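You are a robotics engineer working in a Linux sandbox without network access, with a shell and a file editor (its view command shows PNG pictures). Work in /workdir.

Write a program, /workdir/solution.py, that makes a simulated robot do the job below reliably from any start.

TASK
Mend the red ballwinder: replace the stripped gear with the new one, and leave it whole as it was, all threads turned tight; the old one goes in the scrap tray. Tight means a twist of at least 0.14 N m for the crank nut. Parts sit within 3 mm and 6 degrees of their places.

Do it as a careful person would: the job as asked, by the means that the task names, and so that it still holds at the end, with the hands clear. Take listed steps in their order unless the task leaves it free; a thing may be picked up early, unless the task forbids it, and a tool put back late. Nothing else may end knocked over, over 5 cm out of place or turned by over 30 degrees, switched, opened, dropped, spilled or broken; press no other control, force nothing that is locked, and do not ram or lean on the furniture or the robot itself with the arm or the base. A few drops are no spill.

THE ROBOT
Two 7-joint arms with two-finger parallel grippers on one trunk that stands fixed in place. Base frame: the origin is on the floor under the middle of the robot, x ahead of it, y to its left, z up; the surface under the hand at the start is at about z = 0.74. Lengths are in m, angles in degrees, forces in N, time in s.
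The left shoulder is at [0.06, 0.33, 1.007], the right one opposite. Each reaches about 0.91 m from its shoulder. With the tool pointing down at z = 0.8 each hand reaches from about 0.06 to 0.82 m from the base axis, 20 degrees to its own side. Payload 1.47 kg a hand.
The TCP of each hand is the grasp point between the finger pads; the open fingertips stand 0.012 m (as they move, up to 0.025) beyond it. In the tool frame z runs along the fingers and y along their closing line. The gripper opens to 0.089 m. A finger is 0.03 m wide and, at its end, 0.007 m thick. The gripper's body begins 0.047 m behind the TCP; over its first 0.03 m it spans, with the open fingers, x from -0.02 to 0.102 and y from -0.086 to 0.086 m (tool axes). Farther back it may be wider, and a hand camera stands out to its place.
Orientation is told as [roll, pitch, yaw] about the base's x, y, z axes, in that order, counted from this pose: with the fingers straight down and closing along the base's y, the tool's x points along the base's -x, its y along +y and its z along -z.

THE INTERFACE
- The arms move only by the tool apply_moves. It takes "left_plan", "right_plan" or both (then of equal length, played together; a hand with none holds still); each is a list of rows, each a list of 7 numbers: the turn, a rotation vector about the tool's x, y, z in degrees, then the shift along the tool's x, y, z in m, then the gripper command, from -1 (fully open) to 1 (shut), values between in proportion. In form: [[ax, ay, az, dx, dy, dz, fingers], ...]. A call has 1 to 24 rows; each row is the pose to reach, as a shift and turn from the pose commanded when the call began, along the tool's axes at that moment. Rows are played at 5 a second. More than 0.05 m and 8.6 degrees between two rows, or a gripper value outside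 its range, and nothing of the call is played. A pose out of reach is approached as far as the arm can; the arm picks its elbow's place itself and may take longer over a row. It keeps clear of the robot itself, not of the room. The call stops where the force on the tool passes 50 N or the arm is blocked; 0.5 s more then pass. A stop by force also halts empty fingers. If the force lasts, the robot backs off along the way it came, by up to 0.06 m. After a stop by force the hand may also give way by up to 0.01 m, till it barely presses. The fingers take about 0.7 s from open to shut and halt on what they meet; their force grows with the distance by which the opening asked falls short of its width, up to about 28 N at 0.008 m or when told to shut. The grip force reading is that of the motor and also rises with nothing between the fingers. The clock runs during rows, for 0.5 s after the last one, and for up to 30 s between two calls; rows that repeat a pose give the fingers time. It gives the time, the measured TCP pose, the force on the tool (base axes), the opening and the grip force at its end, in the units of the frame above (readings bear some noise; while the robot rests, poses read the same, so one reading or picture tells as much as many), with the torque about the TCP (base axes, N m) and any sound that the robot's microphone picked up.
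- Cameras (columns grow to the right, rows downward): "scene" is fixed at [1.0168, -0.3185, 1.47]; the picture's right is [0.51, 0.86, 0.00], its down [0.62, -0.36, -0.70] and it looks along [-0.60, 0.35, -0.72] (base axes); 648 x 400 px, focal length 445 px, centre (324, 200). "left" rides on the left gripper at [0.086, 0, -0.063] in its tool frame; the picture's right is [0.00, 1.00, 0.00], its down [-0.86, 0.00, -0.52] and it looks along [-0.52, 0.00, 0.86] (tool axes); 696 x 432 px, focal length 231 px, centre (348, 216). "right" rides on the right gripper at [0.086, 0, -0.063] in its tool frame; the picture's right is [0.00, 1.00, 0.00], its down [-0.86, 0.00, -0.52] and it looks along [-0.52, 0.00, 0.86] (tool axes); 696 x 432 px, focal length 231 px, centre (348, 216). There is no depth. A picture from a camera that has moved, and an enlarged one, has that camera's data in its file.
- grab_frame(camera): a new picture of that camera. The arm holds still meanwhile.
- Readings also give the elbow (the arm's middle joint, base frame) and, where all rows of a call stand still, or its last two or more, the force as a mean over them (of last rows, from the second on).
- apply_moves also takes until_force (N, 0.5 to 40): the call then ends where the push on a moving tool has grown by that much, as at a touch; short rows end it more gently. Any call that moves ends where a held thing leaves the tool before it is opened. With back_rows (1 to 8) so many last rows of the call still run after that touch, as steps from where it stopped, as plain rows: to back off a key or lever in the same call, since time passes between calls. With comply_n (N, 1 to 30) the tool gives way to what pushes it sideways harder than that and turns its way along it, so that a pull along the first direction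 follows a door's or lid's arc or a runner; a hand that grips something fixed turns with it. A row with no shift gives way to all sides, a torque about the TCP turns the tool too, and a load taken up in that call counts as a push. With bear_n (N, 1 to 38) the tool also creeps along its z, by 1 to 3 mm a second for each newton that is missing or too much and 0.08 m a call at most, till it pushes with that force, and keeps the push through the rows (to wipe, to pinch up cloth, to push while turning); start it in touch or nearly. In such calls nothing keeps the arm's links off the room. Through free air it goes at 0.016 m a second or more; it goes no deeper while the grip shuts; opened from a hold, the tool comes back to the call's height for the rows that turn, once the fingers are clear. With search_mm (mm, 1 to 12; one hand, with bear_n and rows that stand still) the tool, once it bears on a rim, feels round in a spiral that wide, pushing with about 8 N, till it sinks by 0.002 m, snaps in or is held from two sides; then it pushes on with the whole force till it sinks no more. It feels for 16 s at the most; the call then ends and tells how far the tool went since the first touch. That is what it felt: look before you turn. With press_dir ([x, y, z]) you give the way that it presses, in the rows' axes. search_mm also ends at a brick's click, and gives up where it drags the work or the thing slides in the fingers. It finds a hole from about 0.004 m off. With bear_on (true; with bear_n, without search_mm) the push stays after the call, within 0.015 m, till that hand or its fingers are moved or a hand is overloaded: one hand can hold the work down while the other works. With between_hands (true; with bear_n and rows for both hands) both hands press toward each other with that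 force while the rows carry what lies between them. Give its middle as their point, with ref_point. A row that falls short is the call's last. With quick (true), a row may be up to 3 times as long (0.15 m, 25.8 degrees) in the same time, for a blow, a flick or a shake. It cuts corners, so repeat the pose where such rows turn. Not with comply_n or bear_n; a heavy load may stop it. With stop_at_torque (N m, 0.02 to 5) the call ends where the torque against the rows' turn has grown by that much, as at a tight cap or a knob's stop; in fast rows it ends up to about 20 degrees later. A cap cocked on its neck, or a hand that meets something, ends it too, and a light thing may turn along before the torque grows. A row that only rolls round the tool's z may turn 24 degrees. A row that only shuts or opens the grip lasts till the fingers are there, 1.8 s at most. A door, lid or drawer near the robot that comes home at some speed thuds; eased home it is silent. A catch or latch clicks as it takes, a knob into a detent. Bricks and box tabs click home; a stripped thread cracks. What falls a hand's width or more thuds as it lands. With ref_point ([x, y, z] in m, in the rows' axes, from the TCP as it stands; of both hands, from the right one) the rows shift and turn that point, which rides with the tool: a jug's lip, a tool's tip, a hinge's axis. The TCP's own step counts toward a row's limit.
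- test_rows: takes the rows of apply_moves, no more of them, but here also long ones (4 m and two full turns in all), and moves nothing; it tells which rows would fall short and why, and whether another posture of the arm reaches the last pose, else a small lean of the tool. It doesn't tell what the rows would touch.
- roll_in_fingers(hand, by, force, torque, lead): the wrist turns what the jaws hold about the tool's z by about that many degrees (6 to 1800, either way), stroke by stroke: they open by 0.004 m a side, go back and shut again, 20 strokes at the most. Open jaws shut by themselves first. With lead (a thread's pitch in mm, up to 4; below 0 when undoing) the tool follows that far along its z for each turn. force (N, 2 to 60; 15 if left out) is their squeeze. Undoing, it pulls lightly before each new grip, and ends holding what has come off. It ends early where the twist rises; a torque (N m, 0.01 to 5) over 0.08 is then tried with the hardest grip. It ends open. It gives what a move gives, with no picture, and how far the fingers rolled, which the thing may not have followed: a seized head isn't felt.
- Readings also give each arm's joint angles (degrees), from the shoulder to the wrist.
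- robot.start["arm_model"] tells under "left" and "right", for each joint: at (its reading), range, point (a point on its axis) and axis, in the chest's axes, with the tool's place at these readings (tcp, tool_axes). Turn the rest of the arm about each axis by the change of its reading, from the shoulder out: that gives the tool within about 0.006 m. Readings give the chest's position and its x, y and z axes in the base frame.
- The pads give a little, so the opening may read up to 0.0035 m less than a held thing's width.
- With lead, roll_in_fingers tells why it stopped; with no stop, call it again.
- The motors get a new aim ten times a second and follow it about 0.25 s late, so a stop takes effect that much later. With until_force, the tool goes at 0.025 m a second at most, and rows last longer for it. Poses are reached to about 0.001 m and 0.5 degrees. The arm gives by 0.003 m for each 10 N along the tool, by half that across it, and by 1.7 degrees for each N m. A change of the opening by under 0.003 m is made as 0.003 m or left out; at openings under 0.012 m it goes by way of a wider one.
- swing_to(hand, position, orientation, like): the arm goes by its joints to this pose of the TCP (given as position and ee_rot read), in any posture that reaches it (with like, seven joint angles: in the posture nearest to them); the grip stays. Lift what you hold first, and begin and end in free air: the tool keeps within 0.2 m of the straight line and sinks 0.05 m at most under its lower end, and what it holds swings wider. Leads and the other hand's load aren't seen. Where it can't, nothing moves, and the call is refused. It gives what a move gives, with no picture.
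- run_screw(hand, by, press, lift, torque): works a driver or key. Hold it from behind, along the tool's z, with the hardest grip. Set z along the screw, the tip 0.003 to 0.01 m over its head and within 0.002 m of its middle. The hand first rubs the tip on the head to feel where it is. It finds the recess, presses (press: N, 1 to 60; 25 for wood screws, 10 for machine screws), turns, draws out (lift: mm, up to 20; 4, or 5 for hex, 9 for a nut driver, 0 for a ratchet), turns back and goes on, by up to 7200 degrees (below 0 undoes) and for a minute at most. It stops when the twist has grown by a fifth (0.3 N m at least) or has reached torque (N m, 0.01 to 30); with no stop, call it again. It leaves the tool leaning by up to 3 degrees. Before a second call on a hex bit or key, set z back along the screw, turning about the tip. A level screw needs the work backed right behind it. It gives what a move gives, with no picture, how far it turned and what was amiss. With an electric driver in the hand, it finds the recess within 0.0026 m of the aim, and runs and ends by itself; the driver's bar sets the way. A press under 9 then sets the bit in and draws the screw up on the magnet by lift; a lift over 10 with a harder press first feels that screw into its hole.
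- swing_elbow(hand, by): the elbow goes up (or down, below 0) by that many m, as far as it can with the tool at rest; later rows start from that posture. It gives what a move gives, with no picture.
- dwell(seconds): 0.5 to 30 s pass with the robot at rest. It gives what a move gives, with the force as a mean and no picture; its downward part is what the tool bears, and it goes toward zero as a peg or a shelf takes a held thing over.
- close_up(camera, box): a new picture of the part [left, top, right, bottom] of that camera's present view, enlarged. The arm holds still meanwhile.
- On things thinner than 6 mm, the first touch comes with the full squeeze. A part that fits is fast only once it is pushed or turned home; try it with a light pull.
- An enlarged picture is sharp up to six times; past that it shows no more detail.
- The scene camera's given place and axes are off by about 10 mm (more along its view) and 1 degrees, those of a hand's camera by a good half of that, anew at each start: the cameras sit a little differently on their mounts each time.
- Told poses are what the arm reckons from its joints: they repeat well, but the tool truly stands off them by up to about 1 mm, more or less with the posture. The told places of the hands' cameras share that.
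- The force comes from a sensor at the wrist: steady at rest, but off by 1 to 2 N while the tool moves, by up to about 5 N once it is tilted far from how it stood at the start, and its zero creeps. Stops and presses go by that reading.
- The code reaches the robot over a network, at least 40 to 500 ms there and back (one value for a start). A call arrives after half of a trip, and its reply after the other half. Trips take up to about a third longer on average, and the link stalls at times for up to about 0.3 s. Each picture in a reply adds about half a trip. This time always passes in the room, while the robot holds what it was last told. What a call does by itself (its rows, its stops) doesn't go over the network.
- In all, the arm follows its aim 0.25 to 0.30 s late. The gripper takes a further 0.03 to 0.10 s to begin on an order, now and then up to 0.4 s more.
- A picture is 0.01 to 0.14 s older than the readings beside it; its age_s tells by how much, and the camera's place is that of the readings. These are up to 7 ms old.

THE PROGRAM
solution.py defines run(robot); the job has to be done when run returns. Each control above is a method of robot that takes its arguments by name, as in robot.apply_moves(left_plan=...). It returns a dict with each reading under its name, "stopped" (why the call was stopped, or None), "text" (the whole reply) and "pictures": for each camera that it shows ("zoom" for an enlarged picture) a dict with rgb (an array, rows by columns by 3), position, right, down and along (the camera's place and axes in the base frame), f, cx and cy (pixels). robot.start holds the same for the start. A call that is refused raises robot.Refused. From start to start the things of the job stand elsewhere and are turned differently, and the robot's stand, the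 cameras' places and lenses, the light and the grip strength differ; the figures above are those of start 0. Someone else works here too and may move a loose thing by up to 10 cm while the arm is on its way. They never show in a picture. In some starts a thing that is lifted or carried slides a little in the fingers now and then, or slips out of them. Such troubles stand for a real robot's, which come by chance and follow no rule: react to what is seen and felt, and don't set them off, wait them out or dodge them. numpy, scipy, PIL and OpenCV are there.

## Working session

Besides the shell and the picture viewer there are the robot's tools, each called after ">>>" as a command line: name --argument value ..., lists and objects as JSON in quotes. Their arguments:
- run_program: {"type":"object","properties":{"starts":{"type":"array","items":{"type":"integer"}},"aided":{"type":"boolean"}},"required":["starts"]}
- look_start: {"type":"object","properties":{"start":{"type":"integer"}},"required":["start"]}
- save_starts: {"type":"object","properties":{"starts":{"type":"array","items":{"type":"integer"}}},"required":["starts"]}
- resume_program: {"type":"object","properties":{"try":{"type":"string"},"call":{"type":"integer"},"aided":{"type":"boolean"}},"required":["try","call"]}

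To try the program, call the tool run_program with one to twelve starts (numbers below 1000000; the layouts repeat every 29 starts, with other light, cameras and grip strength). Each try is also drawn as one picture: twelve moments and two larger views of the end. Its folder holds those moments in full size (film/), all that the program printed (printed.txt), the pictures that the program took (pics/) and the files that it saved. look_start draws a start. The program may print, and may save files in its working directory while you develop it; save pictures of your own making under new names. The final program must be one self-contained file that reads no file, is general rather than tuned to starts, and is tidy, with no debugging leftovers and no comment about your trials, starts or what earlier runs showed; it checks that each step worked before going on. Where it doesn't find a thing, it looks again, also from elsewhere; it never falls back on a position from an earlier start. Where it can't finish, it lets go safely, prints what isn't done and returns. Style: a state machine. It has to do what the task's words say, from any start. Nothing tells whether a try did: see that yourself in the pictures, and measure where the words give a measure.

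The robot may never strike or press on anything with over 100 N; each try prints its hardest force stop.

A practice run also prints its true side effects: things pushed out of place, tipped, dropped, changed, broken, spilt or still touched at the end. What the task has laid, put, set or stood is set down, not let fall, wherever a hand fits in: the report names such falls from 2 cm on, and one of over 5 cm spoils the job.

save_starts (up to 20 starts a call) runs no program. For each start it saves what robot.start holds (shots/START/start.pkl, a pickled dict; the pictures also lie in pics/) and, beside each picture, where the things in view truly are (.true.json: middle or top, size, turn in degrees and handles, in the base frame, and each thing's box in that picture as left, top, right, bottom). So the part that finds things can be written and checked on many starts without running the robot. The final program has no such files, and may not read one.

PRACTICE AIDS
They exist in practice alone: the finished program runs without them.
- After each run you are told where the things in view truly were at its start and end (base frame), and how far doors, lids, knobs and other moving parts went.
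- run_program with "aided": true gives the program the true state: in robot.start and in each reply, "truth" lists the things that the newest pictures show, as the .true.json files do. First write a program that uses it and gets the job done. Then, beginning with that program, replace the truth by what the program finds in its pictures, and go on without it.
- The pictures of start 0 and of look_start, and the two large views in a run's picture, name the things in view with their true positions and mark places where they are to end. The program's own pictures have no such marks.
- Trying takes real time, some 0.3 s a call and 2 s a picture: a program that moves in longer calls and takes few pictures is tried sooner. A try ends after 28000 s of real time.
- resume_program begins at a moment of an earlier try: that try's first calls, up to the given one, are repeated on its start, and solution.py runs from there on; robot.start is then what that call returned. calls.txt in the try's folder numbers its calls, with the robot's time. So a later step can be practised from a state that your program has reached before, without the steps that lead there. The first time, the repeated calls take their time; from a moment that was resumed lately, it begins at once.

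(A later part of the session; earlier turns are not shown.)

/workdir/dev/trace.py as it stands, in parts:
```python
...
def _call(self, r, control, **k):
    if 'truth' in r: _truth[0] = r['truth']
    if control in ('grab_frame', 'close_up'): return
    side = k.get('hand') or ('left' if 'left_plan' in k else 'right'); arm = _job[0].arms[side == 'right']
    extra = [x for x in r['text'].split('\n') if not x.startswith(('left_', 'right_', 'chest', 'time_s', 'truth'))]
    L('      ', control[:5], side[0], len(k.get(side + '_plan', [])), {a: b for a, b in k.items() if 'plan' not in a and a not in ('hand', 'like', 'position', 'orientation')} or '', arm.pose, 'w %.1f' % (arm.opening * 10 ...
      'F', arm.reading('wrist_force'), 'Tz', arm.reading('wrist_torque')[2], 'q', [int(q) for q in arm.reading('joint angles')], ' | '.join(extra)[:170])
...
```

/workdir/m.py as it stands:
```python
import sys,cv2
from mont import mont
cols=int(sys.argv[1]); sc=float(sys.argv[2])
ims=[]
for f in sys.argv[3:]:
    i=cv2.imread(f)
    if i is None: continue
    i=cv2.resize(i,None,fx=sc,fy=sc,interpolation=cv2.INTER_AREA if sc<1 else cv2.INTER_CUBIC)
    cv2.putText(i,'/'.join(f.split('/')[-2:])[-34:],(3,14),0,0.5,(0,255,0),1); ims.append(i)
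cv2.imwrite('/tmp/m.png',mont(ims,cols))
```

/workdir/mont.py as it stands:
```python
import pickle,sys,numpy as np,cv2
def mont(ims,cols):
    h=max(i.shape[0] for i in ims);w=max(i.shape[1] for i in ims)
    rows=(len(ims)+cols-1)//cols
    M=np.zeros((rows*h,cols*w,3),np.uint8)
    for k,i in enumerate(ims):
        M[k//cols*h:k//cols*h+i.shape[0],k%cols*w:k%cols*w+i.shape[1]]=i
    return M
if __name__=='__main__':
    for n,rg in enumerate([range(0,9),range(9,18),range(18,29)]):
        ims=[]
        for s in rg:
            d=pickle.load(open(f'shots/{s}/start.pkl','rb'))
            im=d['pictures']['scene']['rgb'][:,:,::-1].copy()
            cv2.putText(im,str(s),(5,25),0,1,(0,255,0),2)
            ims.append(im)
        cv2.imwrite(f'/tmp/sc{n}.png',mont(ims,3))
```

```bash
cd /workdir; head -42 runs/011_start0/my_log.txt | cut -c1-220; echo; cut -c1-250 runs/011_start8/my_log.txt | head -150
```

```text
    0.0 == SURVEY None ['old gear', 'guard', 'crank', 'nut'] real 0 cpu 0
    2.8        swing r 0  [380.3 -359.9 1076.5] yaw -55.4 lean (-0.3 -0.1) w 88.8 F [0.5, -0.1, -0.4] Tz 0.000 q [-7, -30, 1, 127, 0, 83, -130] 
    6.3        apply l 14  [500.3 169.9 1020.2] yaw 0.0 lean (0.0 0.0) w 88.8 F [0.0, 0.2, -0.1] Tz 0.000 q [42, -2, -21, 110, 0, 71, -159] left joints allow a turn about the tool's z of: [10.0, -330.0]
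    6.3    pic 001 left [500.3 169.9 1020.2] yaw 0.0 lean (0.0 0.0)
    6.3    pic 002 left [500.3 169.9 1020.2] yaw 0.0 lean (0.0 0.0)
    6.3    recognise winder 0.769 [546.0 -84.0 735.3] yaw 56.1 lean (-0.0 0.0)
   12.5        apply l 18  [578.6 -43.1 930.6] yaw 4.4 lean (0.0 0.0) w 88.8 F [0.3, 0.0, 0.1] Tz -0.010 q [45, 36, -14, 72, 9, 71, -144] left joints allow a turn about the tool's z of: [30.0, -340.0]
   12.5    pic 003 left [578.6 -43.1 930.6] yaw 4.4 lean (0.0 0.0)
   12.5    recognise winder 0.748 [544.3 -84.6 734.8] yaw 55.8 lean (-0.0 0.0)
   16.6        apply l 15  [534.3 -97.4 905.1] yaw 87.8 lean (-0.0 -0.1) w 88.8 F [0.0, -0.2, -0.1] Tz 0.000 q [62, 39, -29, 75, 19, 69, -60] left joints allow a turn about the tool's z of: [130.0, -250.0]
   16.6    pic 004 left [534.3 -97.4 905.1] yaw 87.8 lean (-0.0 -0.1)
   16.6      fit 004 winder 3 0.702
   16.6    recognise winder 0.702 [548.4 -84.9 734.5] yaw 55.8 lean (-0.0 0.0)
   21.9        apply l 16  [572.0 -50.9 920.2] yaw -176.8 lean (0.0 0.0) w 88.8 F [0.1, -0.1, -0.1] Tz -0.010 q [65, 43, -44, 73, 30, 74, 24] left joints allow a turn about the tool's z of: [210.0, -160.0]
   21.9    pic 005 left [572.0 -50.9 920.2] yaw -176.8 lean (0.0 0.0)
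   21.9      fit 005 winder 3 0.707
   21.9    recognise winder 0.000 [549.6 -79.8 734.7] yaw 55.8 lean (0.0 -0.0)
   21.9 !! SURVEY: the winder isn't where it was
   21.9 == RECOVER None ['old gear', 'guard', 'crank', 'nut'] real 40 cpu 4
   23.9        apply l 1  [572.0 -50.9 920.3] yaw -176.8 lean (0.0 0.0) w 88.8 F [0.1, -0.2, -0.1] Tz -0.010 q [65, 43, -44, 73, 30, 74, 24] left joints allow a turn about the tool's z of: [210.0, -160.0]
   23.9 == SURVEY None ['old gear', 'guard', 'crank', 'nut'] real 43 cpu 4
   26.2        apply l 8  [546.0 -83.9 959.7] yaw 179.6 lean (-0.1 0.1) w 88.8 F [0.2, 0.1, -0.4] Tz -0.010 q [67, 42, -45, 68, 29, 80, 25] left joints allow a turn about the tool's z of: [210.0, -160.0]
   26.2    pic 006 left [546.0 -83.9 959.7] yaw 179.6 lean (-0.1 0.1)
   32.4        apply l 21  [546.1 -84.1 960.5] yaw 49.6 lean (-0.1 -0.2) w 88.8 F [0.2, 0.0, 0.0] Tz -0.020 q [55, 36, -23, 69, 14, 76, -97] left joints allow a turn about the tool's z of: [80.0, -290.0]
   32.4    pic 007 left [546.1 -84.1 960.5] yaw 49.6 lean (-0.1 -0.2)
   32.4    pic 008 left [546.1 -84.1 960.5] yaw 49.6 lean (-0.1 -0.2)
   32.4    recognise winder 0.771 [546.3 -85.6 734.5] yaw 55.8 lean (-0.0 -0.0)
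   36.7        apply l 10  [578.9 -45.2 929.3] yaw 4.1 lean (0.1 -0.1) w 88.8 F [0.1, 0.2, 0.2] Tz -0.010 q [46, 37, -15, 72, 9, 71, -145] left joints allow a turn about the tool's z of: [30.0, -340.0]
   36.7    pic 009 left [578.9 -45.2 929.3] yaw 4.1 lean (0.1 -0.1)
   36.7    recognise winder 0.750 [544.1 -84.6 734.9] yaw 55.8 lean (-0.0 0.0)
   40.8        apply l 15  [534.8 -98.5 904.7] yaw 87.9 lean (-0.2 0.0) w 88.8 F [0.3, 0.0, -0.2] Tz -0.010 q [62, 40, -30, 75, 20, 69, -60] left joints allow a turn about the tool's z of: [120.0, -250.0]
   40.8    pic 010 left [534.8 -98.5 904.7] yaw 87.9 lean (-0.2 0.0)
   40.8    recognise winder 0.684 [548.5 -84.8 734.7] yaw 55.8 lean (-0.0 -0.0)
   45.1        apply l 16  [572.6 -52.7 919.5] yaw -176.7 lean (-0.2 0.1) w 88.8 F [0.3, -0.2, -0.4] Tz -0.010 q [66, 45, -47, 72, 32, 75, 23] left joints allow a turn about the tool's z of: [210.0, -160.0]
   45.1    pic 011 left [572.6 -52.7 919.5] yaw -176.7 lean (-0.2 0.1)
   45.1      fit 011 winder 3 0.709
   45.1    recognise winder 0.000 [549.7 -79.6 734.5] yaw 55.8 lean (0.0 -0.0)
   45.1 !! SURVEY: the winder isn't where it was
   45.1 == RECOVER None ['old gear', 'guard', 'crank', 'nut'] real 79 cpu 7
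   47.1        apply l 1  [572.4 -52.7 919.5] yaw -176.8 lean (-0.2 0.1) w 88.8 F [0.2, 0.2, 0.0] Tz -0.010 q [66, 45, -47, 72, 32, 75, 23] left joints allow a turn about the tool's z of: [210.0, -160.0]
   47.1 == SURVEY None ['old gear', 'guard', 'crank', 'nut'] real 81 cpu 7
   49.4        apply l 8  [546.2 -84.9 959.5] yaw 179.7 lean (0.0 0.0) w 88.8 F [-0.2, 0.1, -0.1] Tz -0.020 q [68, 43, -45, 67, 29, 80, 25] left joints allow a turn about the tool's z of: [210.0, -160.0]

    0.0 == SURVEY None ['old gear', 'guard', 'crank', 'nut'] real 0 cpu 0
    2.7        swing r 0  [380.3 -359.8 1076.5] yaw -55.4 lean (0.2 0.1) w 88.8 F [0.1, 0.2, 0.3] Tz 0.000 q [-6, -30, 1, 127, 0, 83, -130] 
    6.7        apply l 16  [500.1 169.7 1020.2] yaw -0.0 lean (0.1 0.1) w 88.8 F [-0.4, -0.3, -0.1] Tz 0.010 q [37, -1, -17, 110, 0, 71, -159] left joints allow a turn about the tool's z of: [10.0, -330.0]
    6.7    pic 001 left [500.1 169.7 1020.2] yaw -0.0 lean (0.1 0.1)
    6.7    pic 002 left [500.1 169.7 1020.2] yaw -0.0 lean (0.1 0.1)
    6.7      fit 002 winder 3 0.646
    6.7    recognise winder 0.646 [675.3 -85.6 740.9] yaw 122.2 lean (0.0 -0.0)
   13.9        apply l 19  [671.2 -30.7 934.5] yaw 9.6 lean (-4.7 -7.6) w 88.8 F [-0.2, 0.1, 0.0] Tz 0.000 q [37, 46, -12, 58, 10, 67, -144] left joints allow a turn about the tool's z of: [40.0, -330.0]
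   13.9    pic 003 left [671.2 -30.7 934.5] yaw 9.6 lean (-4.7 -7.6)
   13.9    recognise winder 0.729 [674.2 -86.0 740.8] yaw 122.2 lean (0.0 -0.0)
   18.1        apply l 15  [641.6 -93.3 910.5] yaw 94.2 lean (-3.5 -5.0) w 88.8 F [0.2, -0.1, -0.2] Tz 0.000 q [46, 55, -24, 47, 20, 74, -57] left joints allow a turn about the tool's z of: [120.0, -240.0]
   18.1    pic 004 left [641.6 -93.3 910.5] yaw 94.2 lean (-3.5 -5.0)
   18.1      fit 004 winder 3 0.737
   18.1    recognise winder 0.737 [679.8 -96.3 743.5] yaw 122.0 lean (0.0 0.0)
   23.4        apply l 16  [666.6 -39.3 924.1] yaw -171.4 lean (-4.8 -7.8) w 88.8 F [-0.1, -0.3, -0.4] Tz 0.010 q [52, 51, -39, 59, 32, 69, 26] left joints allow a turn about the tool's z of: [220.0, -150.0]
   23.4    pic 005 left [666.6 -39.3 924.1] yaw -171.4 lean (-4.8 -7.8)
   23.4      fit 005 winder 3 0.720
   23.4    recognise winder 0.720 [690.0 -89.7 744.3] yaw 122.1 lean (-0.0 0.0)
   28.3        apply l 15  [630.7 -97.6 909.7] yaw -86.6 lean (-5.6 -7.3) w 88.8 F [0.0, -0.2, -0.2] Tz 0.000 q [62, 57, -52, 58, 45, 72, 112] left joints allow a turn about the tool's z of: [310.0, -60.0]
   28.3    pic 006 left [630.7 -97.6 909.7] yaw -86.6 lean (-5.6 -7.3)
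   28.3      fit 006 winder 3 0.719
   28.3    recognise winder 0.719 [684.9 -80.1 742.2] yaw 122.2 lean (-0.0 -0.0)
   28.3    mount error mm 0.129
   28.3    mount left [-2.29  6.85  6.49] [ 0.44 -0.15 -0.43] [682.6 -88.1 740.0] yaw 122.4 lean (0.0 0.0)
   35.1        apply l 24  [548.4 70.0 909.8] yaw 101.3 lean (-2.1 -2.9) w 88.8 F [0.2, -0.3, -0.2] Tz 0.000 q [58, 19, -34, 106, 14, 54, -60] left joints allow a turn about the tool's z of: [120.0, -260.0]
   39.4        apply l 18  [499.8 170.1 1020.0] yaw -0.0 lean (-0.3 -0.1) w 88.8 F [-0.2, 0.3, 0.1] Tz -0.010 q [44, -2, -24, 110, 0, 71, -159] left joints allow a turn about the tool's z of: [10.0, -330.0]
   39.4    pic 007 left [499.8 170.1 1020.0] yaw -0.0 lean (-0.3 -0.1)
   39.4    pic 008 left [499.8 170.1 1020.0] yaw -0.0 lean (-0.3 -0.1)
   39.4      fit 008 new gear 4 0.872
   39.4    recognise new gear 0.872 [745.0 199.8 749.0] yaw -24.2 lean (-21.7 1.6)
   39.4    pic 009 left [499.8 170.1 1020.0] yaw -0.0 lean (-0.3 -0.1)
   39.4    recognise tray 0.697 [714.3 149.9 742.2] yaw 86.1 lean (0.0 -0.0)
   43.5        swing l 0  [379.8 360.8 1077.4] yaw 55.5 lean (0.1 -0.2) w 88.8 F [-0.2, -0.2, -0.3] Tz 0.000 q [-7, -30, 1, 127, 0, 83, -130] 
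   45.9        swing r 0  [678.2 -89.3 960.0] yaw -28.7 lean (0.0 0.1) w 88.8 F [0.2, -0.2, 0.2] Tz -0.010 q [21, 42, 0, 57, 0, 80, -130] 
   47.2        apply r 3  [682.2 -89.3 960.3] yaw -28.8 lean (0.1 -0.0) w 88.8 F [-0.2, 0.1, 0.0] Tz 0.000 q [21, 43, 0, 54, 0, 81, -130] right joints allow a turn about the tool's z of: [320.0, -50.0]
   47.2    pic 010 right [682.2 -89.3 960.3] yaw -28.8 lean (0.1 -0.0)
   47.2    pic 011 right [682.2 -89.3 960.3] yaw -28.8 lean (0.1 -0.0)
   47.2    recognise winder 0.759 [677.9 -87.1 751.3] yaw 122.7 lean (0.0 0.0)
   51.1        apply r 7  [656.0 -40.7 946.0] yaw -14.2 lean (0.0 0.0) w 88.8 F [-0.2, 0.0, -0.2] Tz 0.000 q [23, 42, 3, 60, -2, 77, -138] right joints allow a turn about the tool's z of: [330.0, -40.0]
   51.1    pic 012 right [656.0 -40.7 946.0] yaw -14.2 lean (0.0 0.0)
   51.1    recognise winder 0.701 [678.0 -88.4 751.0] yaw 122.8 lean (0.0 0.0)
   55.7        apply r 17  [682.7 -105.9 921.0] yaw -110.1 lean (0.1 -0.1) w 88.8 F [0.1, -0.2, 0.4] Tz -0.010 q [28, 42, -14, 64, 10, 74, -54] right joints allow a turn about the tool's z of: [240.0, -130.0]
   55.7    pic 013 right [682.7 -105.9 921.0] yaw -110.1 lean (0.1 -0.1)
   55.7      fit 013 winder 3 0.676
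   55.7    recognise winder 0.676 [683.8 -83.6 751.5] yaw 122.7 lean (0.0 -0.0)
   60.7        apply r 15  [659.6 -50.8 935.7] yaw 164.9 lean (0.1 -0.1) w 88.8 F [0.1, -0.3, 0.0] Tz 0.000 q [41, 44, -28, 62, 20, 77, 30] right joints allow a turn about the tool's z of: [150.0, -220.0]
   60.7    pic 014 right [659.6 -50.8 935.7] yaw 164.9 lean (0.1 -0.1)
   60.7      fit 014 winder 3 0.697
   60.7    recognise winder 0.697 [688.7 -89.1 751.5] yaw 122.6 lean (-0.0 -0.0)
   66.2        apply r 17  [686.1 -114.8 921.1] yaw 69.0 lean (0.0 -0.2) w 88.8 F [-0.1, -0.1, 0.3] Tz 0.000 q [42, 48, -42, 63, 30, 78, 115] right joints allow a turn about the tool's z of: [60.0, -310.0]
   66.2    pic 015 right [686.1 -114.8 921.1] yaw 69.0 lean (0.0 -0.2)
   66.2      fit 015 winder 3 0.731
   66.2    recognise winder 0.731 [682.0 -94.2 751.2] yaw 122.7 lean (-0.0 0.0)
   66.2    mount error mm 0.089
   66.2    mount right [ 1.85 -2.36 12.2 ] [-0.29 -0.26  0.26] [683.1 -88.8 740.0] yaw 122.4 lean (0.0 0.0)
   73.1        apply r 24  [575.7 -148.3 921.3] yaw -118.2 lean (0.0 -0.4) w 88.8 F [0.3, -0.1, 0.1] Tz -0.010 q [36, 17, -19, 103, 6, 59, -46] right joints allow a turn about the tool's z of: [250.0, -130.0]
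   77.6        apply r 19  [499.4 -169.5 1020.4] yaw -0.1 lean (-0.1 -0.1) w 88.8 F [0.0, -0.1, -0.1] Tz -0.010 q [27, -2, -7, 110, 0, 71, -159] right joints allow a turn about the tool's z of: [330.0, -10.0]
   77.6    pic 016 right [499.4 -169.5 1020.4] yaw -0.1 lean (-0.1 -0.1)
   77.6 == SEARCH None ['old gear', 'guard', 'crank', 'nut'] real 132 cpu 11
   77.6 == CHOOSE None ['old gear', 'guard', 'crank', 'nut'] real 132 cpu 11
   77.6 == UNSCREW nut ['old gear', 'guard', 'crank', 'nut'] real 132 cpu 11
   77.6    grip right [0.0 0.0 -30.0] yaw 150.0 lean (0.0 0.0) -> table
   82.6        apply r 19  [682.4 -89.9 882.3] yaw -27.7 lean (0.0 -0.1) w 88.8 F [-0.3, -0.2, -0.2] Tz -0.010 q [28, 45, -11, 66, 8, 69, -135] right joints allow a turn about the tool's z of: [330.0, -50.0]
   84.0        apply r 1  [682.5 -89.9 882.6] yaw -27.7 lean (0.0 -0.1) w 38.4 F [-0.3, -0.2, -0.1] Tz -0.010 q [28, 45, -11, 66, 8, 69, -135] right joints allow a turn about the tool's z of: [330.0, -50.0]
   84.0    pic 017 right [682.5 -89.9 882.6] yaw -27.7 lean (0.0 -0.1)
   84.0    recognise winder 0.712 [683.2 -88.9 740.2] yaw 122.4 lean (0.0 0.0)
   84.0      fit 017 nut 4 0.768
   84.0      fit 017 crank 7 0.723
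   84.0    stack True [683.2 -88.9 740.2] yaw 122.3 lean (0.0 0.0)
   84.0          nut [-0.6 -0.1 -0.8] yaw 0.0 lean (0.6 0.9) True
   84.0          crank [-0.2 -0.0 0.0] yaw -0.1 lean (1.9 0.0) True
   84.0    grip right [0.0 0.0 -30.0] yaw 150.0 lean (0.0 0.0) -> table
   85.7        apply r 1  [683.4 -89.0 862.0] yaw -27.7 lean (-1.1 -0.1) w 38.4 F [-0.2, 0.3, -0.2] Tz 0.000 q [28, 46, -11, 66, 8, 67, -134] right joints allow a turn about the tool's z of: [330.0, -50.0]
   88.4        apply r 10 {'until_force': 5} [683.1 -90.0 832.3] yaw -27.7 lean (-1.1 -0.1) w 38.4 F [-0.2, -0.2, 0.2] Tz 0.000 q [29, 48, -13, 68, 9, 64, -135] right joints allow a turn about the tool's z of: [330.0, -50.0]
   89.3        apply r 1  [683.8 -88.7 831.8] yaw -27.7 lean (-1.1 -0.1) w 38.4 F [-0.1, 0.1, 0.4] Tz 0.000 q [29, 48, -13, 68, 9, 64, -135] right joints allow a turn about the tool's z of: [330.0, -50.0]
   90.2        apply r 1  [683.9 -88.8 832.8] yaw -27.7 lean (-0.8 0.3) w 38.4 F [-0.6, -0.2, 0.0] Tz -0.010 q [29, 49, -13, 67, 10, 64, -135] right joints allow a turn about the tool's z of: [330.0, -50.0]
   91.2        apply r 1  [684.0 -88.7 831.8] yaw -27.7 lean (-0.8 0.3) w 38.4 F [0.0, 0.1, 0.2] Tz -0.010 q [29, 49, -12, 67, 10, 64, -135] right joints allow a turn about the tool's z of: [330.0, -50.0]
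   92.1        apply r 1  [683.9 -88.9 832.8] yaw -27.7 lean (-1.1 -0.1) w 38.4 F [-0.2, -0.1, 0.4] Tz 0.000 q [29, 48, -13, 68, 9, 64, -135] right joints allow a turn about the tool's z of: [330.0, -50.0]
   92.1    pic 018 right [683.9 -88.9 832.8] yaw -27.7 lean (-1.1 -0.1)
   92.1    recognise winder 0.767 [683.2 -89.1 740.0] yaw 122.4 lean (0.0 0.0)
   92.1      fit 018 nut 4 0.831
   92.1      fit 018 crank 7 0.793
   92.1    stack True [683.2 -89.1 740.0] yaw 122.4 lean (0.0 0.0)
   92.1          nut [-0.6 -0.4 -0.9] yaw -0.0 lean (-0.4 0.4) True
   92.1          crank [-0.3 -0.1 -0.1] yaw -0.3 lean (2.0 0.3) True
   93.6        apply r 1  [683.1 -88.9 831.8] yaw -27.7 lean (-0.4 0.1) w 38.4 F [0.1, 0.0, 0.1] Tz 0.000 q [29, 48, -12, 68, 10, 64, -136] right joints allow a turn about the tool's z of: [330.0, -50.0]
   94.5        apply r 1  [683.2 -89.0 832.1] yaw -27.7 lean (-0.4 0.1) w 38.4 F [0.5, 0.2, 0.1] Tz -0.010 q [29, 48, -12, 68, 10, 64, -136] right joints allow a turn about the tool's z of: [330.0, -50.0]
   95.4        apply r 1  [683.1 -89.2 832.0] yaw -27.7 lean (0.0 -0.1) w 38.4 F [0.0, -0.1, -0.1] Tz -0.010 q [29, 48, -12, 69, 10, 63, -136] right joints allow a turn about the tool's z of: [330.0, -50.0]
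  108.2        roll_ r 0 {'by': -40, 'force': 22, 'lead': -1.25, 'torque': 0.5} [683.2 -89.4 832.3] yaw -48.6 lean (0.0 0.0) w 39.3 F [0.2, -0.2, 0.1] Tz 0.000 q [29, 48, -13, 69, 10, 63, -115] fingers rolled: -40.0 | strokes: 2
  108.2    pic 019 right [683.2 -89.4 832.3] yaw -48.6 lean (0.0 0.0)
  108.2    recognise winder 0.754 [683.1 -89.1 740.2] yaw 122.1 lean (0.0 -0.0)
  108.2      fit 019 nut 4 0.734
  108.2      fit 019 crank 7 0.734
  108.2    stack True [683.0 -89.1 740.2] yaw 122.1 lean (0.0 -0.0)
  108.2          nut [-0.5 -0.2 -0.7] yaw 0.0 lean (-0.0 0.1) True
  108.2          crank [-0.3 -0.0 0.2] yaw 0.2 lean (2.0 -0.5) True
  109.6        apply r 1  [683.2 -89.4 832.3] yaw -48.6 lean (0.0 0.0) w 39.3 F [0.0, 0.1, 0.3] Tz 0.000 q [29, 48, -13, 69, 10, 63, -115] right joints allow a turn about the tool's z of: [310.0, -70.0]
  110.6        apply r 1  [683.2 -89.4 832.3] yaw -48.6 lean (0.0 0.0) w 39.3 F [0.2, -0.3, 0.2] Tz 0.000 q [29, 48, -13, 69, 10, 63, -115] right joints allow a turn about the tool's z of: [310.0, -70.0]
  111.5        apply r 1  [683.2 -89.3 832.3] yaw -48.6 lean (0.0 0.0) w 39.3 F [0.0, -0.3, 0.2] Tz 0.000 q [29, 48, -13, 69, 10, 63, -115] right joints allow a turn about the tool's z of: [310.0, -70.0]
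  184.7        roll_ r 0 {'by': -800, 'force': 22, 'lead': -1.25, 'torque': 0.5} [683.3 -88.8 835.2] yaw -148.4 lean (-0.5 -0.1) w 38.4 F [0.3, 0.2, -0.2] Tz -0.010 q [23, 47, -2, 68, 1, 63, -11] fingers rolled: -800.0 | strokes: 6
  184.7    pic 020 right [683.3 -88.8 835.2] yaw -148.4 lean (-0.5 -0.1)
  184.7      fit 020 winder 3 0.626
  184.7    recognise winder 0.626 [682.9 -89.0 740.0] yaw 122.4 lean (0.0 -0.0)
  184.7      fit 020 nut 4 0.777
  184.7      fit 020 crank 7 0.757
  184.7    stack True [682.9 -89.0 740.0] yaw 122.3 lean (0.0 -0.0)
  184.7          nut [0.0 0.9 2.1] yaw 0.0 lean (0.1 0.2) True
  184.7          crank [0.0 0.8 1.6] yaw -0.0 lean (4.9 0.2) True
  186.9        apply r 1  [683.3 -88.9 835.0] yaw -148.4 lean (-0.2 -0.3) w 38.4 F [0.0, 0.1, 0.1] Tz 0.000 q [22, 47, -2, 69, 1, 62, -11] right joints allow a turn about the tool's z of: [200.0, -180.0]
  187.8        apply r 1  [683.3 -88.8 835.3] yaw -148.4 lean (0.1 0.2) w 38.4 F [0.1, -0.3, 0.0] Tz 0.000 q [22, 47, -2, 68, 2, 63, -11] right joints allow a turn about the tool's z of: [200.0, -180.0]
  188.7        apply r 1  [682.3 -89.2 833.8] yaw -148.4 lean (0.1 0.2) w 38.4 F [0.1, -0.6, 0.3] Tz -0.010 q [22, 47, -2, 69, 2, 63, -11] right joints allow a turn about the tool's z of: [200.0, -180.0]
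  189.6        apply r 1  [683.1 -88.9 834.7] yaw -148.4 lean (0.1 0.2) w 38.4 F [0.2, 0.3, 0.0] Tz -0.010 q [22, 47, -2, 69, 2, 63, -11] right joints allow a turn about the tool's z of: [200.0, -180.0]
  254.9        roll_ r 0 {'by': -800, 'force': 22, 'lead': -1.25, 'torque': 0.5} [682.8 -88.9 837.5] yaw -68.4 lean (-0.4 -0.8) w 38.4 F [-0.1, -0.1, -0.2] Tz 0.000 q [10, 47, 17, 70, -15, 63, -82] fingers rolled: -800.0 | strokes: 6
  254.9    pic 021 right [682.8 -88.9 837.5] yaw -68.4 lean (-0.4 -0.8)
  254.9      fit 021 winder 3 0.651
  254.9    recognise winder 0.651 [682.9 -89.2 740.1] yaw 122.4 lean (-0.0 0.0)
  254.9      fit 021 nut 4 0.797
  254.9      fit 021 crank 7 0.660
  254.9    stack True [682.9 -89.2 740.1] yaw 122.4 lean (-0.0 0.0)
  254.9          nut [-0.8 0.2 4.7] yaw 0.0 lean (-0.2 0.4) True
  254.9          crank [-0.2 1.0 0.8] yaw 0.0 lean (5.2 0.2) True
  257.2        apply r 1  [682.9 -88.8 837.8] yaw -68.3 lean (-0.1 -0.2) w 38.4 F [-0.2, 0.0, -0.3] Tz 0.000 q [10, 48, 17, 69, -14, 64, -83] right joints allow a turn about the tool's z of: [280.0, -100.0]
  258.1        apply r 1  [682.7 -88.8 837.6] yaw -68.4 lean (-0.1 -0.2) w 38.4 F [-0.1, -0.1, -0.2] Tz 0.000 q [10, 48, 17, 69, -14, 64, -83] right joints allow a turn about the tool's z of: [280.0, -100.0]
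  259.0        apply r 1  [682.7 -88.8 837.6] yaw -68.4 lean (-0.1 -0.2) w 38.4 F [-0.3, -0.3, -0.3] Tz 0.000 q [10, 48, 17, 69, -14, 64, -83] right joints allow a turn about the tool's z of: [280.0, -100.0]
  259.9        apply r 1  [682.3 -89.9 837.7] yaw -68.4 lean (0.1 0.4) w 38.4 F [-0.1, -0.2, -0.1] Tz 0.000 q [10, 48, 17, 68, -14, 65, -83] right joints allow a turn about the tool's z of: [280.0, -100.0]
  305.3        roll_ r 0 {'by': -800, 'force': 22, 'lead': -1.25, 'torque': 0.5} [683.4 -89.1 844.7] yaw 12.2 lean (-0.5 -0.2) w 25.2 F [0.2, -0.4, -0.5] Tz -0.010 q [1, 51, 32, 67, -27, 68, -157] fingers rolled: -620.0 | strokes: 4 | stopped: it has
  305.3    pic 022 right [683.4 -89.1 844.7] yaw 12.2 lean (-0.5 -0.2)
  305.3      fit 022 nut 45 0.654
  305.3    held nut [-0.8 0.1 -29.4] yaw 149.9 lean (0.6 0.1)
  307.0        apply r 2 {'until_force': 10} [683.0 -89.4 850.5] yaw 12.1 lean (-0.5 -0.2) w 25.2 F [0.3, -0.6, -0.8] Tz -0.010 q [1, 50, 32, 67, -27, 68, -158] right joints allow a turn about the tool's z of: [360.0, -20.0]
  307.0 == CHOOSE nut ['old gear', 'guard', 'crank'] real 799 cpu 15
  307.0 == PUT_DOWN nut ['old gear', 'guard', 'crank'] real 799 cpu 15
  310.4        apply r 13  [540.5 -59.6 788.7] yaw -17.7 lean (-0.4 0.1) w 25.2 F [0.0, -0.4, -0.5] Tz -0.010 q [1, 33, 30, 107, -23, 45, -117] right joints allow a turn about the tool's z of: [340.0, -80.0]
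  310.4    pic 023 right [540.5 -59.6 788.7] yaw -17.7 lean (-0.4 0.1)
  310.4      fit 023 nut 45 0.689
  310.4    held nut [-0.9 -0.3 -28.9] yaw 149.9 lean (0.6 0.1)
  311.9        apply r 1  [540.6 -59.9 783.5] yaw -17.8 lean (-0.4 0.2) w 25.2 F [0.1, -0.1, -0.2] Tz -0.010 q [2, 34, 30, 107, -23, 45, -116] right joints allow a turn about the tool's z of: [340.0, -80.0]
  313.5        apply r 4 {'until_force': 4} [540.8 -60.0 773.0] yaw -17.8 lean (-0.4 0.2) w 25.2 F [0.1, -0.1, -0.1] Tz 0.000 q [2, 35, 29, 107, -24, 44, -116] right joints allow a turn about the tool's z of: [340.0, -80.0]
  315.7        apply r 9 {'until_force': 3} [540.8 -60.2 769.3] yaw -17.8 lean (-0.4 0.1) w 25.2 F [0.2, 0.2, 0.0] Tz 0.000 q [2, 35, 29, 107, -25, 43, -116] right joints allow a turn about the tool's z of: [340.0, -80.0] | stopped in row 8 (right ha
  316.8        apply r 1  [540.7 -60.2 769.2] yaw -17.8 lean (-0.4 0.1) w 38.4 F [0.1, -0.2, 0.0] Tz -0.010 q [2, 35, 29, 107, -25, 43, -116] right joints allow a turn about the tool's z of: [340.0, -80.0]
  318.6        apply r 5  [540.4 -59.9 819.4] yaw -17.8 lean (-0.4 0.1) w 38.4 F [-0.1, 0.0, -0.3] Tz -0.010 q [0, 30, 32, 107, -21, 49, -118] right joints allow a turn about the tool's z of: [340.0, -80.0]
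  318.6    pic 024 right [540.4 -59.9 819.4] yaw -17.8 lean (-0.4 0.1)
  318.6    recognise nut 0.694 [540.6 -60.2 739.8] yaw 132.1 lean (-0.3 -0.4)
  318.6 == CHOOSE nut ['old gear', 'guard', 'crank'] real 833 cpu 16
  318.6 == PICK crank ['old gear', 'guard', 'crank'] real 833 cpu 16
  318.6    grip right [0.5 -0.0 -29.6] yaw -90.0 lean (0.0 -6.0) -> table
  324.5        apply r 23  [681.1 -89.9 866.6] yaw -147.4 lean (0.2 -0.9) w 38.4 F [0.4, -0.4, -0.3] Tz -0.010 q [15, 44, 8, 70, -6, 65, -8] right joints allow a turn about the tool's z of: [200.0, -180.0]
  325.6        apply r 1  [681.0 -89.6 866.6] yaw -147.4 lean (0.3 -1.0) w 44.5 F [0.1, -0.3, -0.4] Tz -0.010 q [15, 44, 8, 70, -6, 65, -8] right joints allow a turn about the tool's z of: [200.0, -180.0]
  325.6    pic 025 right [681.0 -89.6 866.6] yaw -147.4 lean (0.3 -1.0)
  325.6    recognise winder 0.747 [683.1 -89.2 740.0] yaw 122.3 lean (-0.0 -0.0)
```

```bash
cd /workdir && sed -i "s/if not x.startswith(('left_', 'right_', 'chest', 'time_s', 'truth'))/if not x.startswith(('left', 'right', 'chest', 'time_s', 'truth'))/" dev/trace.py; sed -n 151,290p runs/011_start8/my_log.txt | sed 's/right joints allow.*\]//; s/ Tz .* q \[/ q[/' | cut -c1-190; cd runs/011_start8; python3 ../../m.py 3 0.66 my_007.jpg my_009.jpg my_016.jpg ../011_start0/my_005.jpg ../011_start0/my_006.jpg my_025.jpg
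```

```text
  325.6      fit 025 crank 7 0.682
  325.6      fit 025 guard 4 0.885
  325.6    stack True [683.1 -89.2 740.0] yaw 122.3 lean (-0.0 -0.0)
  325.6          crank [0.1 0.8 1.8] yaw 0.1 lean (5.5 0.0) True
  325.6          guard [0.0 -0.0 0.0] yaw 0.0 lean (0.0 -0.0) True
  325.6    grip right [0.5 -0.0 -29.6] yaw -90.0 lean (0.0 -6.0) -> table
  327.4        apply r 1  [681.8 -89.0 848.2] yaw -147.4 lean (0.0 -0.4) w 44.5 F [0.3, -0.2, -0.1] q[15, 46, 8, 69, -6, 64, -8] 
  330.1        apply r 10 {'until_force': 5} [681.9 -89.1 818.0] yaw -147.4 lean (0.0 -0.4) w 44.5 F [0.0, -0.2, 0.2] q[15, 48, 8, 71, -7, 60, -7] 
  331.0        apply r 1  [682.1 -88.9 817.1] yaw -147.4 lean (0.0 -0.4) w 44.5 F [0.1, -0.2, 0.0] q[16, 48, 8, 71, -7, 60, -7] 
  332.0        apply r 1  [683.3 -89.2 818.3] yaw -147.9 lean (0.1 -0.5) w 44.5 F [0.2, 0.1, -0.1] q[16, 48, 7, 71, -6, 60, -7] 
  332.9        apply r 1  [682.8 -88.9 817.8] yaw -147.9 lean (0.1 -0.5) w 44.5 F [0.3, -0.1, 0.2] q[16, 48, 8, 71, -7, 60, -7] 
  333.8        apply r 1  [682.4 -89.9 818.0] yaw -147.4 lean (0.6 -0.7) w 44.5 F [0.0, -0.2, 0.3] q[15, 47, 8, 72, -6, 59, -8] 
  334.9        apply r 1  [682.2 -89.7 817.3] yaw -147.4 lean (0.6 -0.7) w 32.0 F [-0.2, 0.2, 0.2] q[15, 47, 8, 72, -6, 59, -8] 
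  334.9    pic 026 right [682.2 -89.7 817.3] yaw -147.4 lean (0.6 -0.7)
  334.9      fit 026 crank 45 0.645
  334.9    held crank [0.7 0.1 -30.2] yaw -90.4 lean (0.4 -6.2)
  336.8        apply r 2 {'until_force': 10} [680.4 -91.0 820.7] yaw -147.4 lean (3.9 -5.2) w 32.0 F [1.1, 1.1, -0.7] q[13, 42, 9, 82, -5, 49, -9] 
  339.1        apply r 8 {'until_force': 10} [680.8 -91.0 852.3] yaw -147.4 lean (3.9 -5.2) w 32.0 F [0.0, 0.0, -0.6] q[13, 40, 9, 80, -5, 53, -9] 
  339.1    pic 027 right [680.8 -91.0 852.3] yaw -147.4 lean (3.9 -5.2)
  339.1      fit 027 crank 45 0.697
  339.1    held crank [1.0 0.2 -30.1] yaw -90.5 lean (0.6 -6.3)
  339.1 == CHOOSE crank ['old gear', 'guard'] real 879 cpu 17
  339.1 == PUT_DOWN crank ['old gear', 'guard'] real 879 cpu 17
  345.3        apply r 23  [482.2 3.3 793.5] yaw -117.2 lean (-5.8 3.8) w 32.0 F [0.5, -0.7, 0.3] q[24, 31, 17, 104, -13, 52, -14] 
  345.3    pic 028 right [482.2 3.3 793.5] yaw -117.2 lean (-5.8 3.8)
  345.3      fit 028 crank 45 0.735
  345.3    held crank [1.3 -0.3 -30.8] yaw -90.3 lean (0.4 -6.3)
  347.0        apply r 1  [482.1 3.4 789.0] yaw -117.2 lean (-5.9 3.9) w 32.0 F [0.0, -0.6, -0.5] q[24, 32, 17, 104, -13, 52, -14] 
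  348.5        apply r 4 {'until_force': 4} [482.3 3.3 778.8] yaw -117.2 lean (-5.8 3.9) w 32.0 F [0.2, -0.6, -0.5] q[24, 33, 16, 104, -14, 51, -14] 
  351.1        apply r 9 {'until_force': 3} [482.8 4.1 773.4] yaw -117.2 lean (-5.8 3.9) w 32.0 F [0.3, -0.1, 0.9] q[24, 33, 16, 104, -14, 50, -14]  | stopped in row 9 (right hand): the forc
  352.2        apply r 1  [482.8 4.0 773.4] yaw -117.2 lean (-5.8 3.9) w 43.6 F [0.2, -0.3, 0.2] q[24, 33, 16, 104, -14, 50, -14] 
  353.9        apply r 5  [485.4 8.7 823.0] yaw -117.2 lean (-5.7 3.8) w 43.6 F [-0.3, -0.4, 0.1] q[23, 29, 17, 101, -12, 57, -15] 
  353.9    pic 029 right [485.4 8.7 823.0] yaw -117.2 lean (-5.7 3.8)
  353.9    recognise crank 0.686 [480.8 0.4 743.9] yaw 152.4 lean (-11.0 5.8)
  353.9 == CHOOSE crank ['old gear', 'guard'] real 915 cpu 18
  353.9 == PICK guard ['old gear', 'guard'] real 915 cpu 18
  353.9    grip right [-10.0 0.0 -24.0] yaw 0.0 lean (0.0 0.0) -> table
  359.6        apply r 22  [677.6 -81.3 850.9] yaw 122.3 lean (0.0 -0.2) w 43.6 F [-0.1, 0.2, 0.2] q[24, 45, -4, 69, 3, 64, 77] 
  360.7        apply r 1  [677.3 -81.6 850.5] yaw 122.3 lean (0.0 -0.2) w 65.7 F [0.1, 0.0, -0.2] q[24, 45, -4, 69, 3, 64, 77] 
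  360.7    pic 030 right [677.3 -81.6 850.5] yaw 122.3 lean (0.0 -0.2)
  360.7    recognise winder 0.735 [683.0 -89.2 740.1] yaw 122.3 lean (-0.0 -0.0)
  360.7      fit 030 guard 4 0.881
  360.7      fit 030 new gear 4 0.669
  360.7    stack True [683.0 -89.2 740.1] yaw 122.3 lean (-0.0 -0.0)
  360.7          guard [0.0 -0.0 0.1] yaw 0.0 lean (0.0 0.0) True
  360.7          old gear [-0.0 0.2 -0.0] yaw -0.1 lean (-0.1 -0.0) True
  360.7    grip right [-10.0 0.0 -24.0] yaw 0.0 lean (0.0 0.0) -> table
  362.3        apply r 1  [677.0 -81.5 832.4] yaw 122.3 lean (0.0 -0.2) w 65.7 F [0.1, 0.0, 0.0] q[24, 46, -4, 71, 3, 62, 77] 
  365.3        apply r 11 {'until_force': 5} [677.1 -81.3 801.1] yaw 122.3 lean (0.0 -0.2) w 65.7 F [0.1, -0.3, 0.0] q[24, 49, -4, 72, 3, 58, 77] 
  366.2        apply r 1  [677.2 -81.4 800.2] yaw 122.3 lean (-0.5 0.0) w 65.7 F [0.2, -0.2, 0.3] q[25, 49, -4, 71, 3, 59, 78] 
  367.1        apply r 1  [677.8 -80.6 800.4] yaw 122.2 lean (0.0 -0.2) w 65.7 F [0.2, 0.3, 0.1] q[24, 49, -4, 71, 3, 58, 77] 
  368.8        apply r 1  [677.7 -80.6 800.3] yaw 122.2 lean (0.0 -0.2) w 54.0 F [0.2, 0.2, 0.3] q[24, 49, -4, 71, 3, 58, 77] 
  368.8    pic 031 right [677.7 -80.6 800.3] yaw 122.2 lean (0.0 -0.2)
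  368.8      fit 031 guard 45 0.753
  368.8    held guard [-9.9 0.0 -24.1] yaw 0.1 lean (-0.0 -0.1)
  372.5        apply r 12 {'until_force': 10} [678.1 -80.5 846.1] yaw 122.2 lean (0.0 -0.2) w 54.0 F [0.4, -0.6, -0.5] q[25, 46, -4, 69, 3, 64, 78] 
  372.5    pic 032 right [678.1 -80.5 846.1] yaw 122.2 lean (0.0 -0.2)
  372.5      fit 032 guard 45 0.790
  372.5    held guard [-9.8 0.0 -24.7] yaw 0.1 lean (0.0 -0.1)
  372.5 == CHOOSE guard ['old gear'] real 961 cpu 20
  372.5 == PUT_DOWN guard ['old gear'] real 961 cpu 20
  376.6        apply r 13  [534.8 -151.3 784.5] yaw 122.2 lean (0.0 -0.2) w 54.0 F [-0.3, 0.1, -0.4] q[26, 22, -5, 120, 3, 37, 76] 
  376.6    pic 033 right [534.8 -151.3 784.5] yaw 122.2 lean (0.0 -0.2)
  376.6      fit 033 guard 45 0.839
  376.6    held guard [-10.0 0.1 -24.4] yaw 0.1 lean (-0.0 -0.1)
  378.2        apply r 1  [535.0 -151.2 779.3] yaw 122.2 lean (0.0 -0.2) w 54.0 F [0.3, 0.0, -0.5] q[26, 23, -5, 120, 3, 36, 76] 
  379.7        apply r 4 {'until_force': 4} [535.2 -151.3 769.5] yaw 122.2 lean (0.0 -0.2) w 54.0 F [0.8, -0.1, -0.4] q[25, 24, -5, 120, 3, 35, 75] 
  382.1        apply r 9 {'until_force': 3} [535.0 -151.5 764.4] yaw 122.2 lean (-0.0 -0.1) w 54.0 F [0.3, 0.3, 0.2] q[25, 25, -5, 120, 3, 34, 75]  | stopped in row 8 (right hand): the force
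  383.2        apply r 1  [535.0 -151.5 764.4] yaw 122.2 lean (-0.0 -0.1) w 66.4 F [0.5, 0.2, 0.4] q[25, 25, -5, 120, 3, 34, 75] 
  384.9        apply r 5  [534.7 -150.6 815.3] yaw 122.2 lean (0.0 -0.2) w 66.4 F [0.3, 0.0, -0.3] q[26, 19, -5, 119, 2, 41, 76] 
  384.9    pic 034 right [534.7 -150.6 815.3] yaw 122.2 lean (0.0 -0.2)
  384.9    recognise guard 0.924 [540.5 -159.8 740.1] yaw 122.3 lean (0.1 -0.0)
  384.9 == CHOOSE guard ['old gear'] real 993 cpu 20
  384.9 == PICK old gear ['old gear'] real 993 cpu 20
  384.9    grip left [3.2 -0.0 -40.6] yaw -30.0 lean (0.0 -12.0) -> tray
  389.3        apply r 15  [534.0 -150.0 960.3] yaw 122.2 lean (-0.0 -0.1) w 66.4 F [0.8, -0.1, 0.0] q[26, 7, -6, 109, 0, 63, 78] 
  394.3        swing r 0  [379.8 -360.4 1076.8] yaw -55.5 lean (-0.1 0.0) w 66.4 F [0.6, -0.2, -0.4] q[-6, -30, 1, 127, 0, 83, -130] 
  397.9        swing l 0  [611.0 -42.9 959.8] yaw 152.4 lean (0.1 -0.3) w 88.8 F [0.4, 1.1, -0.5] q[34, 43, 0, 56, 0, 80, 6] 
  401.2        apply l 12  [668.4 -82.0 851.8] yaw 152.4 lean (-5.5 -10.7) w 88.8 F [0.6, 1.2, -0.7] q[34, 52, 0, 61, -1, 54, 7] left joints allow a turn about the tool's z of: [200.0, -180.
  402.5        apply l 1  [668.5 -82.1 852.3] yaw 152.5 lean (-5.6 -10.7) w 36.4 F [0.0, 1.3, -0.3] q[34, 52, 0, 61, -1, 54, 7] left joints allow a turn about the tool's z of: [200.0, -180.0
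  402.5    pic 035 left [668.5 -82.1 852.3] yaw 152.5 lean (-5.6 -10.7)
  402.5    recognise winder 0.735 [682.2 -88.8 740.0] yaw 122.4 lean (-0.0 -0.0)
  402.5      fit 035 new gear 4 0.637
  402.5    stack True [682.2 -88.8 740.0] yaw 122.4 lean (-0.0 -0.0)
  402.5          old gear [-0.0 0.3 -0.1] yaw -0.0 lean (-0.2 -0.1) True
  402.5    grip left [3.2 -0.0 -40.6] yaw -30.0 lean (0.0 -12.0) -> tray
  404.5        apply l 1  [671.3 -83.7 833.2] yaw 152.5 lean (-5.5 -10.6) w 36.4 F [0.1, 0.9, -0.3] q[34, 54, 0, 59, -1, 53, 7] left joints allow a turn about the tool's z of: [200.0, -180.0
  407.2        apply l 10 {'until_force': 5} [676.4 -86.2 803.3] yaw 152.5 lean (-5.4 -10.5) w 36.4 F [0.6, 1.3, -0.6] q[34, 59, 0, 57, -1, 51, 7] left joints allow a turn about the tool's z
  408.2        apply l 1  [677.1 -86.6 802.9] yaw 152.5 lean (-5.4 -10.5) w 36.4 F [0.7, 1.1, -0.4] q[34, 59, 0, 56, -1, 52, 7] left joints allow a turn about the tool's z of: [200.0, -180.0
  409.1        apply l 1  [677.3 -86.9 803.6] yaw 152.4 lean (-5.3 -11.1) w 36.4 F [0.8, 1.1, 0.1] q[34, 58, 0, 58, -2, 51, 8] left joints allow a turn about the tool's z of: [200.0, -180.0]
  410.0        apply l 1  [677.3 -86.9 803.6] yaw 152.4 lean (-5.2 -11.0) w 36.4 F [0.7, 1.2, 0.3] q[34, 58, 0, 57, -2, 51, 8] left joints allow a turn about the tool's z of: [200.0, -180.0]
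  410.9        apply l 1  [677.3 -86.9 803.3] yaw 152.5 lean (-5.4 -10.5) w 36.4 F [0.5, 1.0, -0.3] q[34, 59, 0, 56, -1, 52, 7] left joints allow a turn about the tool's z of: [200.0, -180.0
  412.4        apply l 1  [677.6 -86.6 803.4] yaw 152.5 lean (-5.4 -10.5) w 23.1 F [0.9, 2.2, -0.6] q[34, 59, 0, 56, -1, 52, 7] left joints allow a turn about the tool's z of: [200.0, -180.0
  412.4    pic 036 left [677.6 -86.6 803.4] yaw 152.5 lean (-5.4 -10.5)
  412.4      fit 036 new gear 45 0.634
  412.4    held old gear [3.6 -0.1 -40.8] yaw -29.7 lean (-0.1 -11.8)
  417.0        apply l 15 {'until_force': 10} [677.2 -86.6 862.0] yaw 152.5 lean (-5.4 -10.5) w 23.1 F [0.3, 0.9, -0.9] q[34, 55, 0, 53, -1, 58, 7] left joints allow a turn about the tool's 
  417.0    pic 037 left [677.2 -86.6 862.0] yaw 152.5 lean (-5.4 -10.5)
  417.0      fit 037 new gear 45 0.725
  417.0    held old gear [3.0 0.5 -41.0] yaw -29.6 lean (-0.2 -11.6)
  417.0 == CHOOSE old gear [] real 1053 cpu 22
  417.0 == PUT_DOWN old gear [] real 1053 cpu 22
  421.8        apply l 16  [714.3 138.6 831.9] yaw 152.5 lean (-5.4 -10.2) w 23.1 F [0.4, 0.8, -0.5] q[14, 41, 1, 83, 2, 43, -13] left joints allow a turn about the tool's z of: [190.0, -210
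  421.8    pic 038 left [714.3 138.6 831.9] yaw 152.5 lean (-5.4 -10.2)
  421.8      fit 038 tray 3 0.563
  421.8    recognise tray 0.563 [728.4 147.5 741.8] yaw 86.0 lean (0.0 0.0)
  424.2        apply l 7  [724.2 150.3 806.2] yaw 152.5 lean (-5.4 -10.2) w 23.1 F [0.9, 1.0, -0.8] q[13, 45, 1, 81, 2, 42, -14] left joints allow a turn about the tool's z of: [180.0, -210.
  424.2    pic 039 left [724.2 150.3 806.2] yaw 152.5 lean (-5.4 -10.2)
  424.2      fit 039 new gear 45 0.745
  424.2    held old gear [3.1 0.2 -40.7] yaw -29.5 lean (-0.2 -11.6)
  425.9        apply l 1  [724.9 150.1 803.4] yaw 152.5 lean (-5.5 -10.3) w 23.1 F [0.3, 1.2, 2.4] q[13, 45, 1, 81, 2, 41, -14] left joints allow a turn about the tool's z of: [180.0, -210.0
  427.1        apply l 4 {'until_force': 4} [724.8 150.2 803.5] yaw 152.5 lean (-5.4 -10.2) w 23.1 F [0.9, 1.2, 0.0] q[13, 45, 1, 81, 2, 41, -14] left joints allow a turn about the tool's z 
  427.1 !! PUT_DOWN: something is in the way of the old gear
  427.1 == RECOVER old gear [] real 1082 cpu 23
  428.5        apply l 3  [724.1 150.5 822.8] yaw 152.5 lean (-5.4 -10.2) w 23.1 F [0.6, 1.5, -0.6] q[13, 43, 1, 81, 2, 43, -14] left joints allow a turn about the tool's z of: [180.0, -210.
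  428.5 == SURVEY old gear [] real 1086 cpu 23
  428.5 == SEARCH old gear [] real 1086 cpu 23
  428.5 == CHOOSE old gear [] real 1086 cpu 23
  428.5 == PUT_DOWN old gear [] real 1086 cpu 23
  429.9        apply l 3  [727.9 136.2 831.0] yaw 152.5 lean (-5.8 -9.9) w 23.1 F [0.7, 1.2, -1.0] q[14, 44, 2, 78, 2, 46, -13] left joints allow a turn about the tool's z of: [180.0, -210.0
  429.9    pic 040 left [727.9 136.2 831.0] yaw 152.5 lean (-5.8 -9.9)
  429.9      fit 040 tray 3 0.654
  429.9    recognise tray 0.654 [735.1 146.7 737.9] yaw 86.0 lean (-0.0 0.0)
  432.3        apply l 7  [730.1 149.2 802.9] yaw 152.5 lean (-5.9 -10.0) w 22.7 F [0.9, 1.0, 0.3] q[12, 46, 2, 79, 2, 42, -15] left joints allow a turn about the tool's z of: [180.0, -210.0
  432.3    pic 041 left [730.1 149.2 802.9] yaw 152.5 lean (-5.9 -10.0)
  432.3      fit 041 new gear 45 0.733
  432.3    held old gear [4.0 -0.2 -40.2] yaw -26.9 lean (0.2 -13.9)
  434.0        apply l 1  [730.4 149.1 802.4] yaw 150.0 lean (-7.0 -12.6) w 22.4 F [0.0, 1.5, 6.2] q[11, 45, 3, 83, 2, 37, -17] left joints allow a turn about the tool's z of: [180.0, -220.0
  435.4        apply l 4 {'until_force': 4} [730.0 148.9 802.4] yaw 150.0 lean (-6.9 -12.3) w 22.4 F [-0.1, 1.1, 0.9] q[11, 45, 3, 82, 2, 38, -17] left joints allow a turn about the tool's z
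  435.4 !! PUT_DOWN: something is in the way of the old gear
  435.4 == RECOVER old gear [] real 1104 cpu 24
  436.7        apply l 3  [729.1 149.3 822.2] yaw 150.1 lean (-7.1 -11.7) w 22.4 F [0.7, 1.2, -1.0] q[11, 43, 3, 82, 2, 41, -17] left joints allow a turn about the tool's z of: [180.0, -220.
  436.7 == SURVEY old gear [] real 1108 cpu 24
  436.7 == SEARCH old gear [] real 1108 cpu 24
  436.7 == CHOOSE old gear [] real 1108 cpu 24
  436.7 == PUT_DOWN old gear [] real 1108 cpu 24
  438.2        apply l 3  [736.7 163.1 826.5] yaw 150.0 lean (-6.8 -11.9) w 22.4 F [0.1, 1.1, -0.7] q[10, 44, 3, 80, 2, 42, -19] left joints allow a turn about the tool's z of: [180.0, -220.
  438.2    pic 042 left [736.7 163.1 826.5] yaw 150.0 lean (-6.8 -11.9)
  438.2    recognise tray 0.000 [735.1 147.1 735.1] yaw 86.0 lean (0.0 0.0)
  438.2 !! PUT_DOWN: the tray isn't where it was
```

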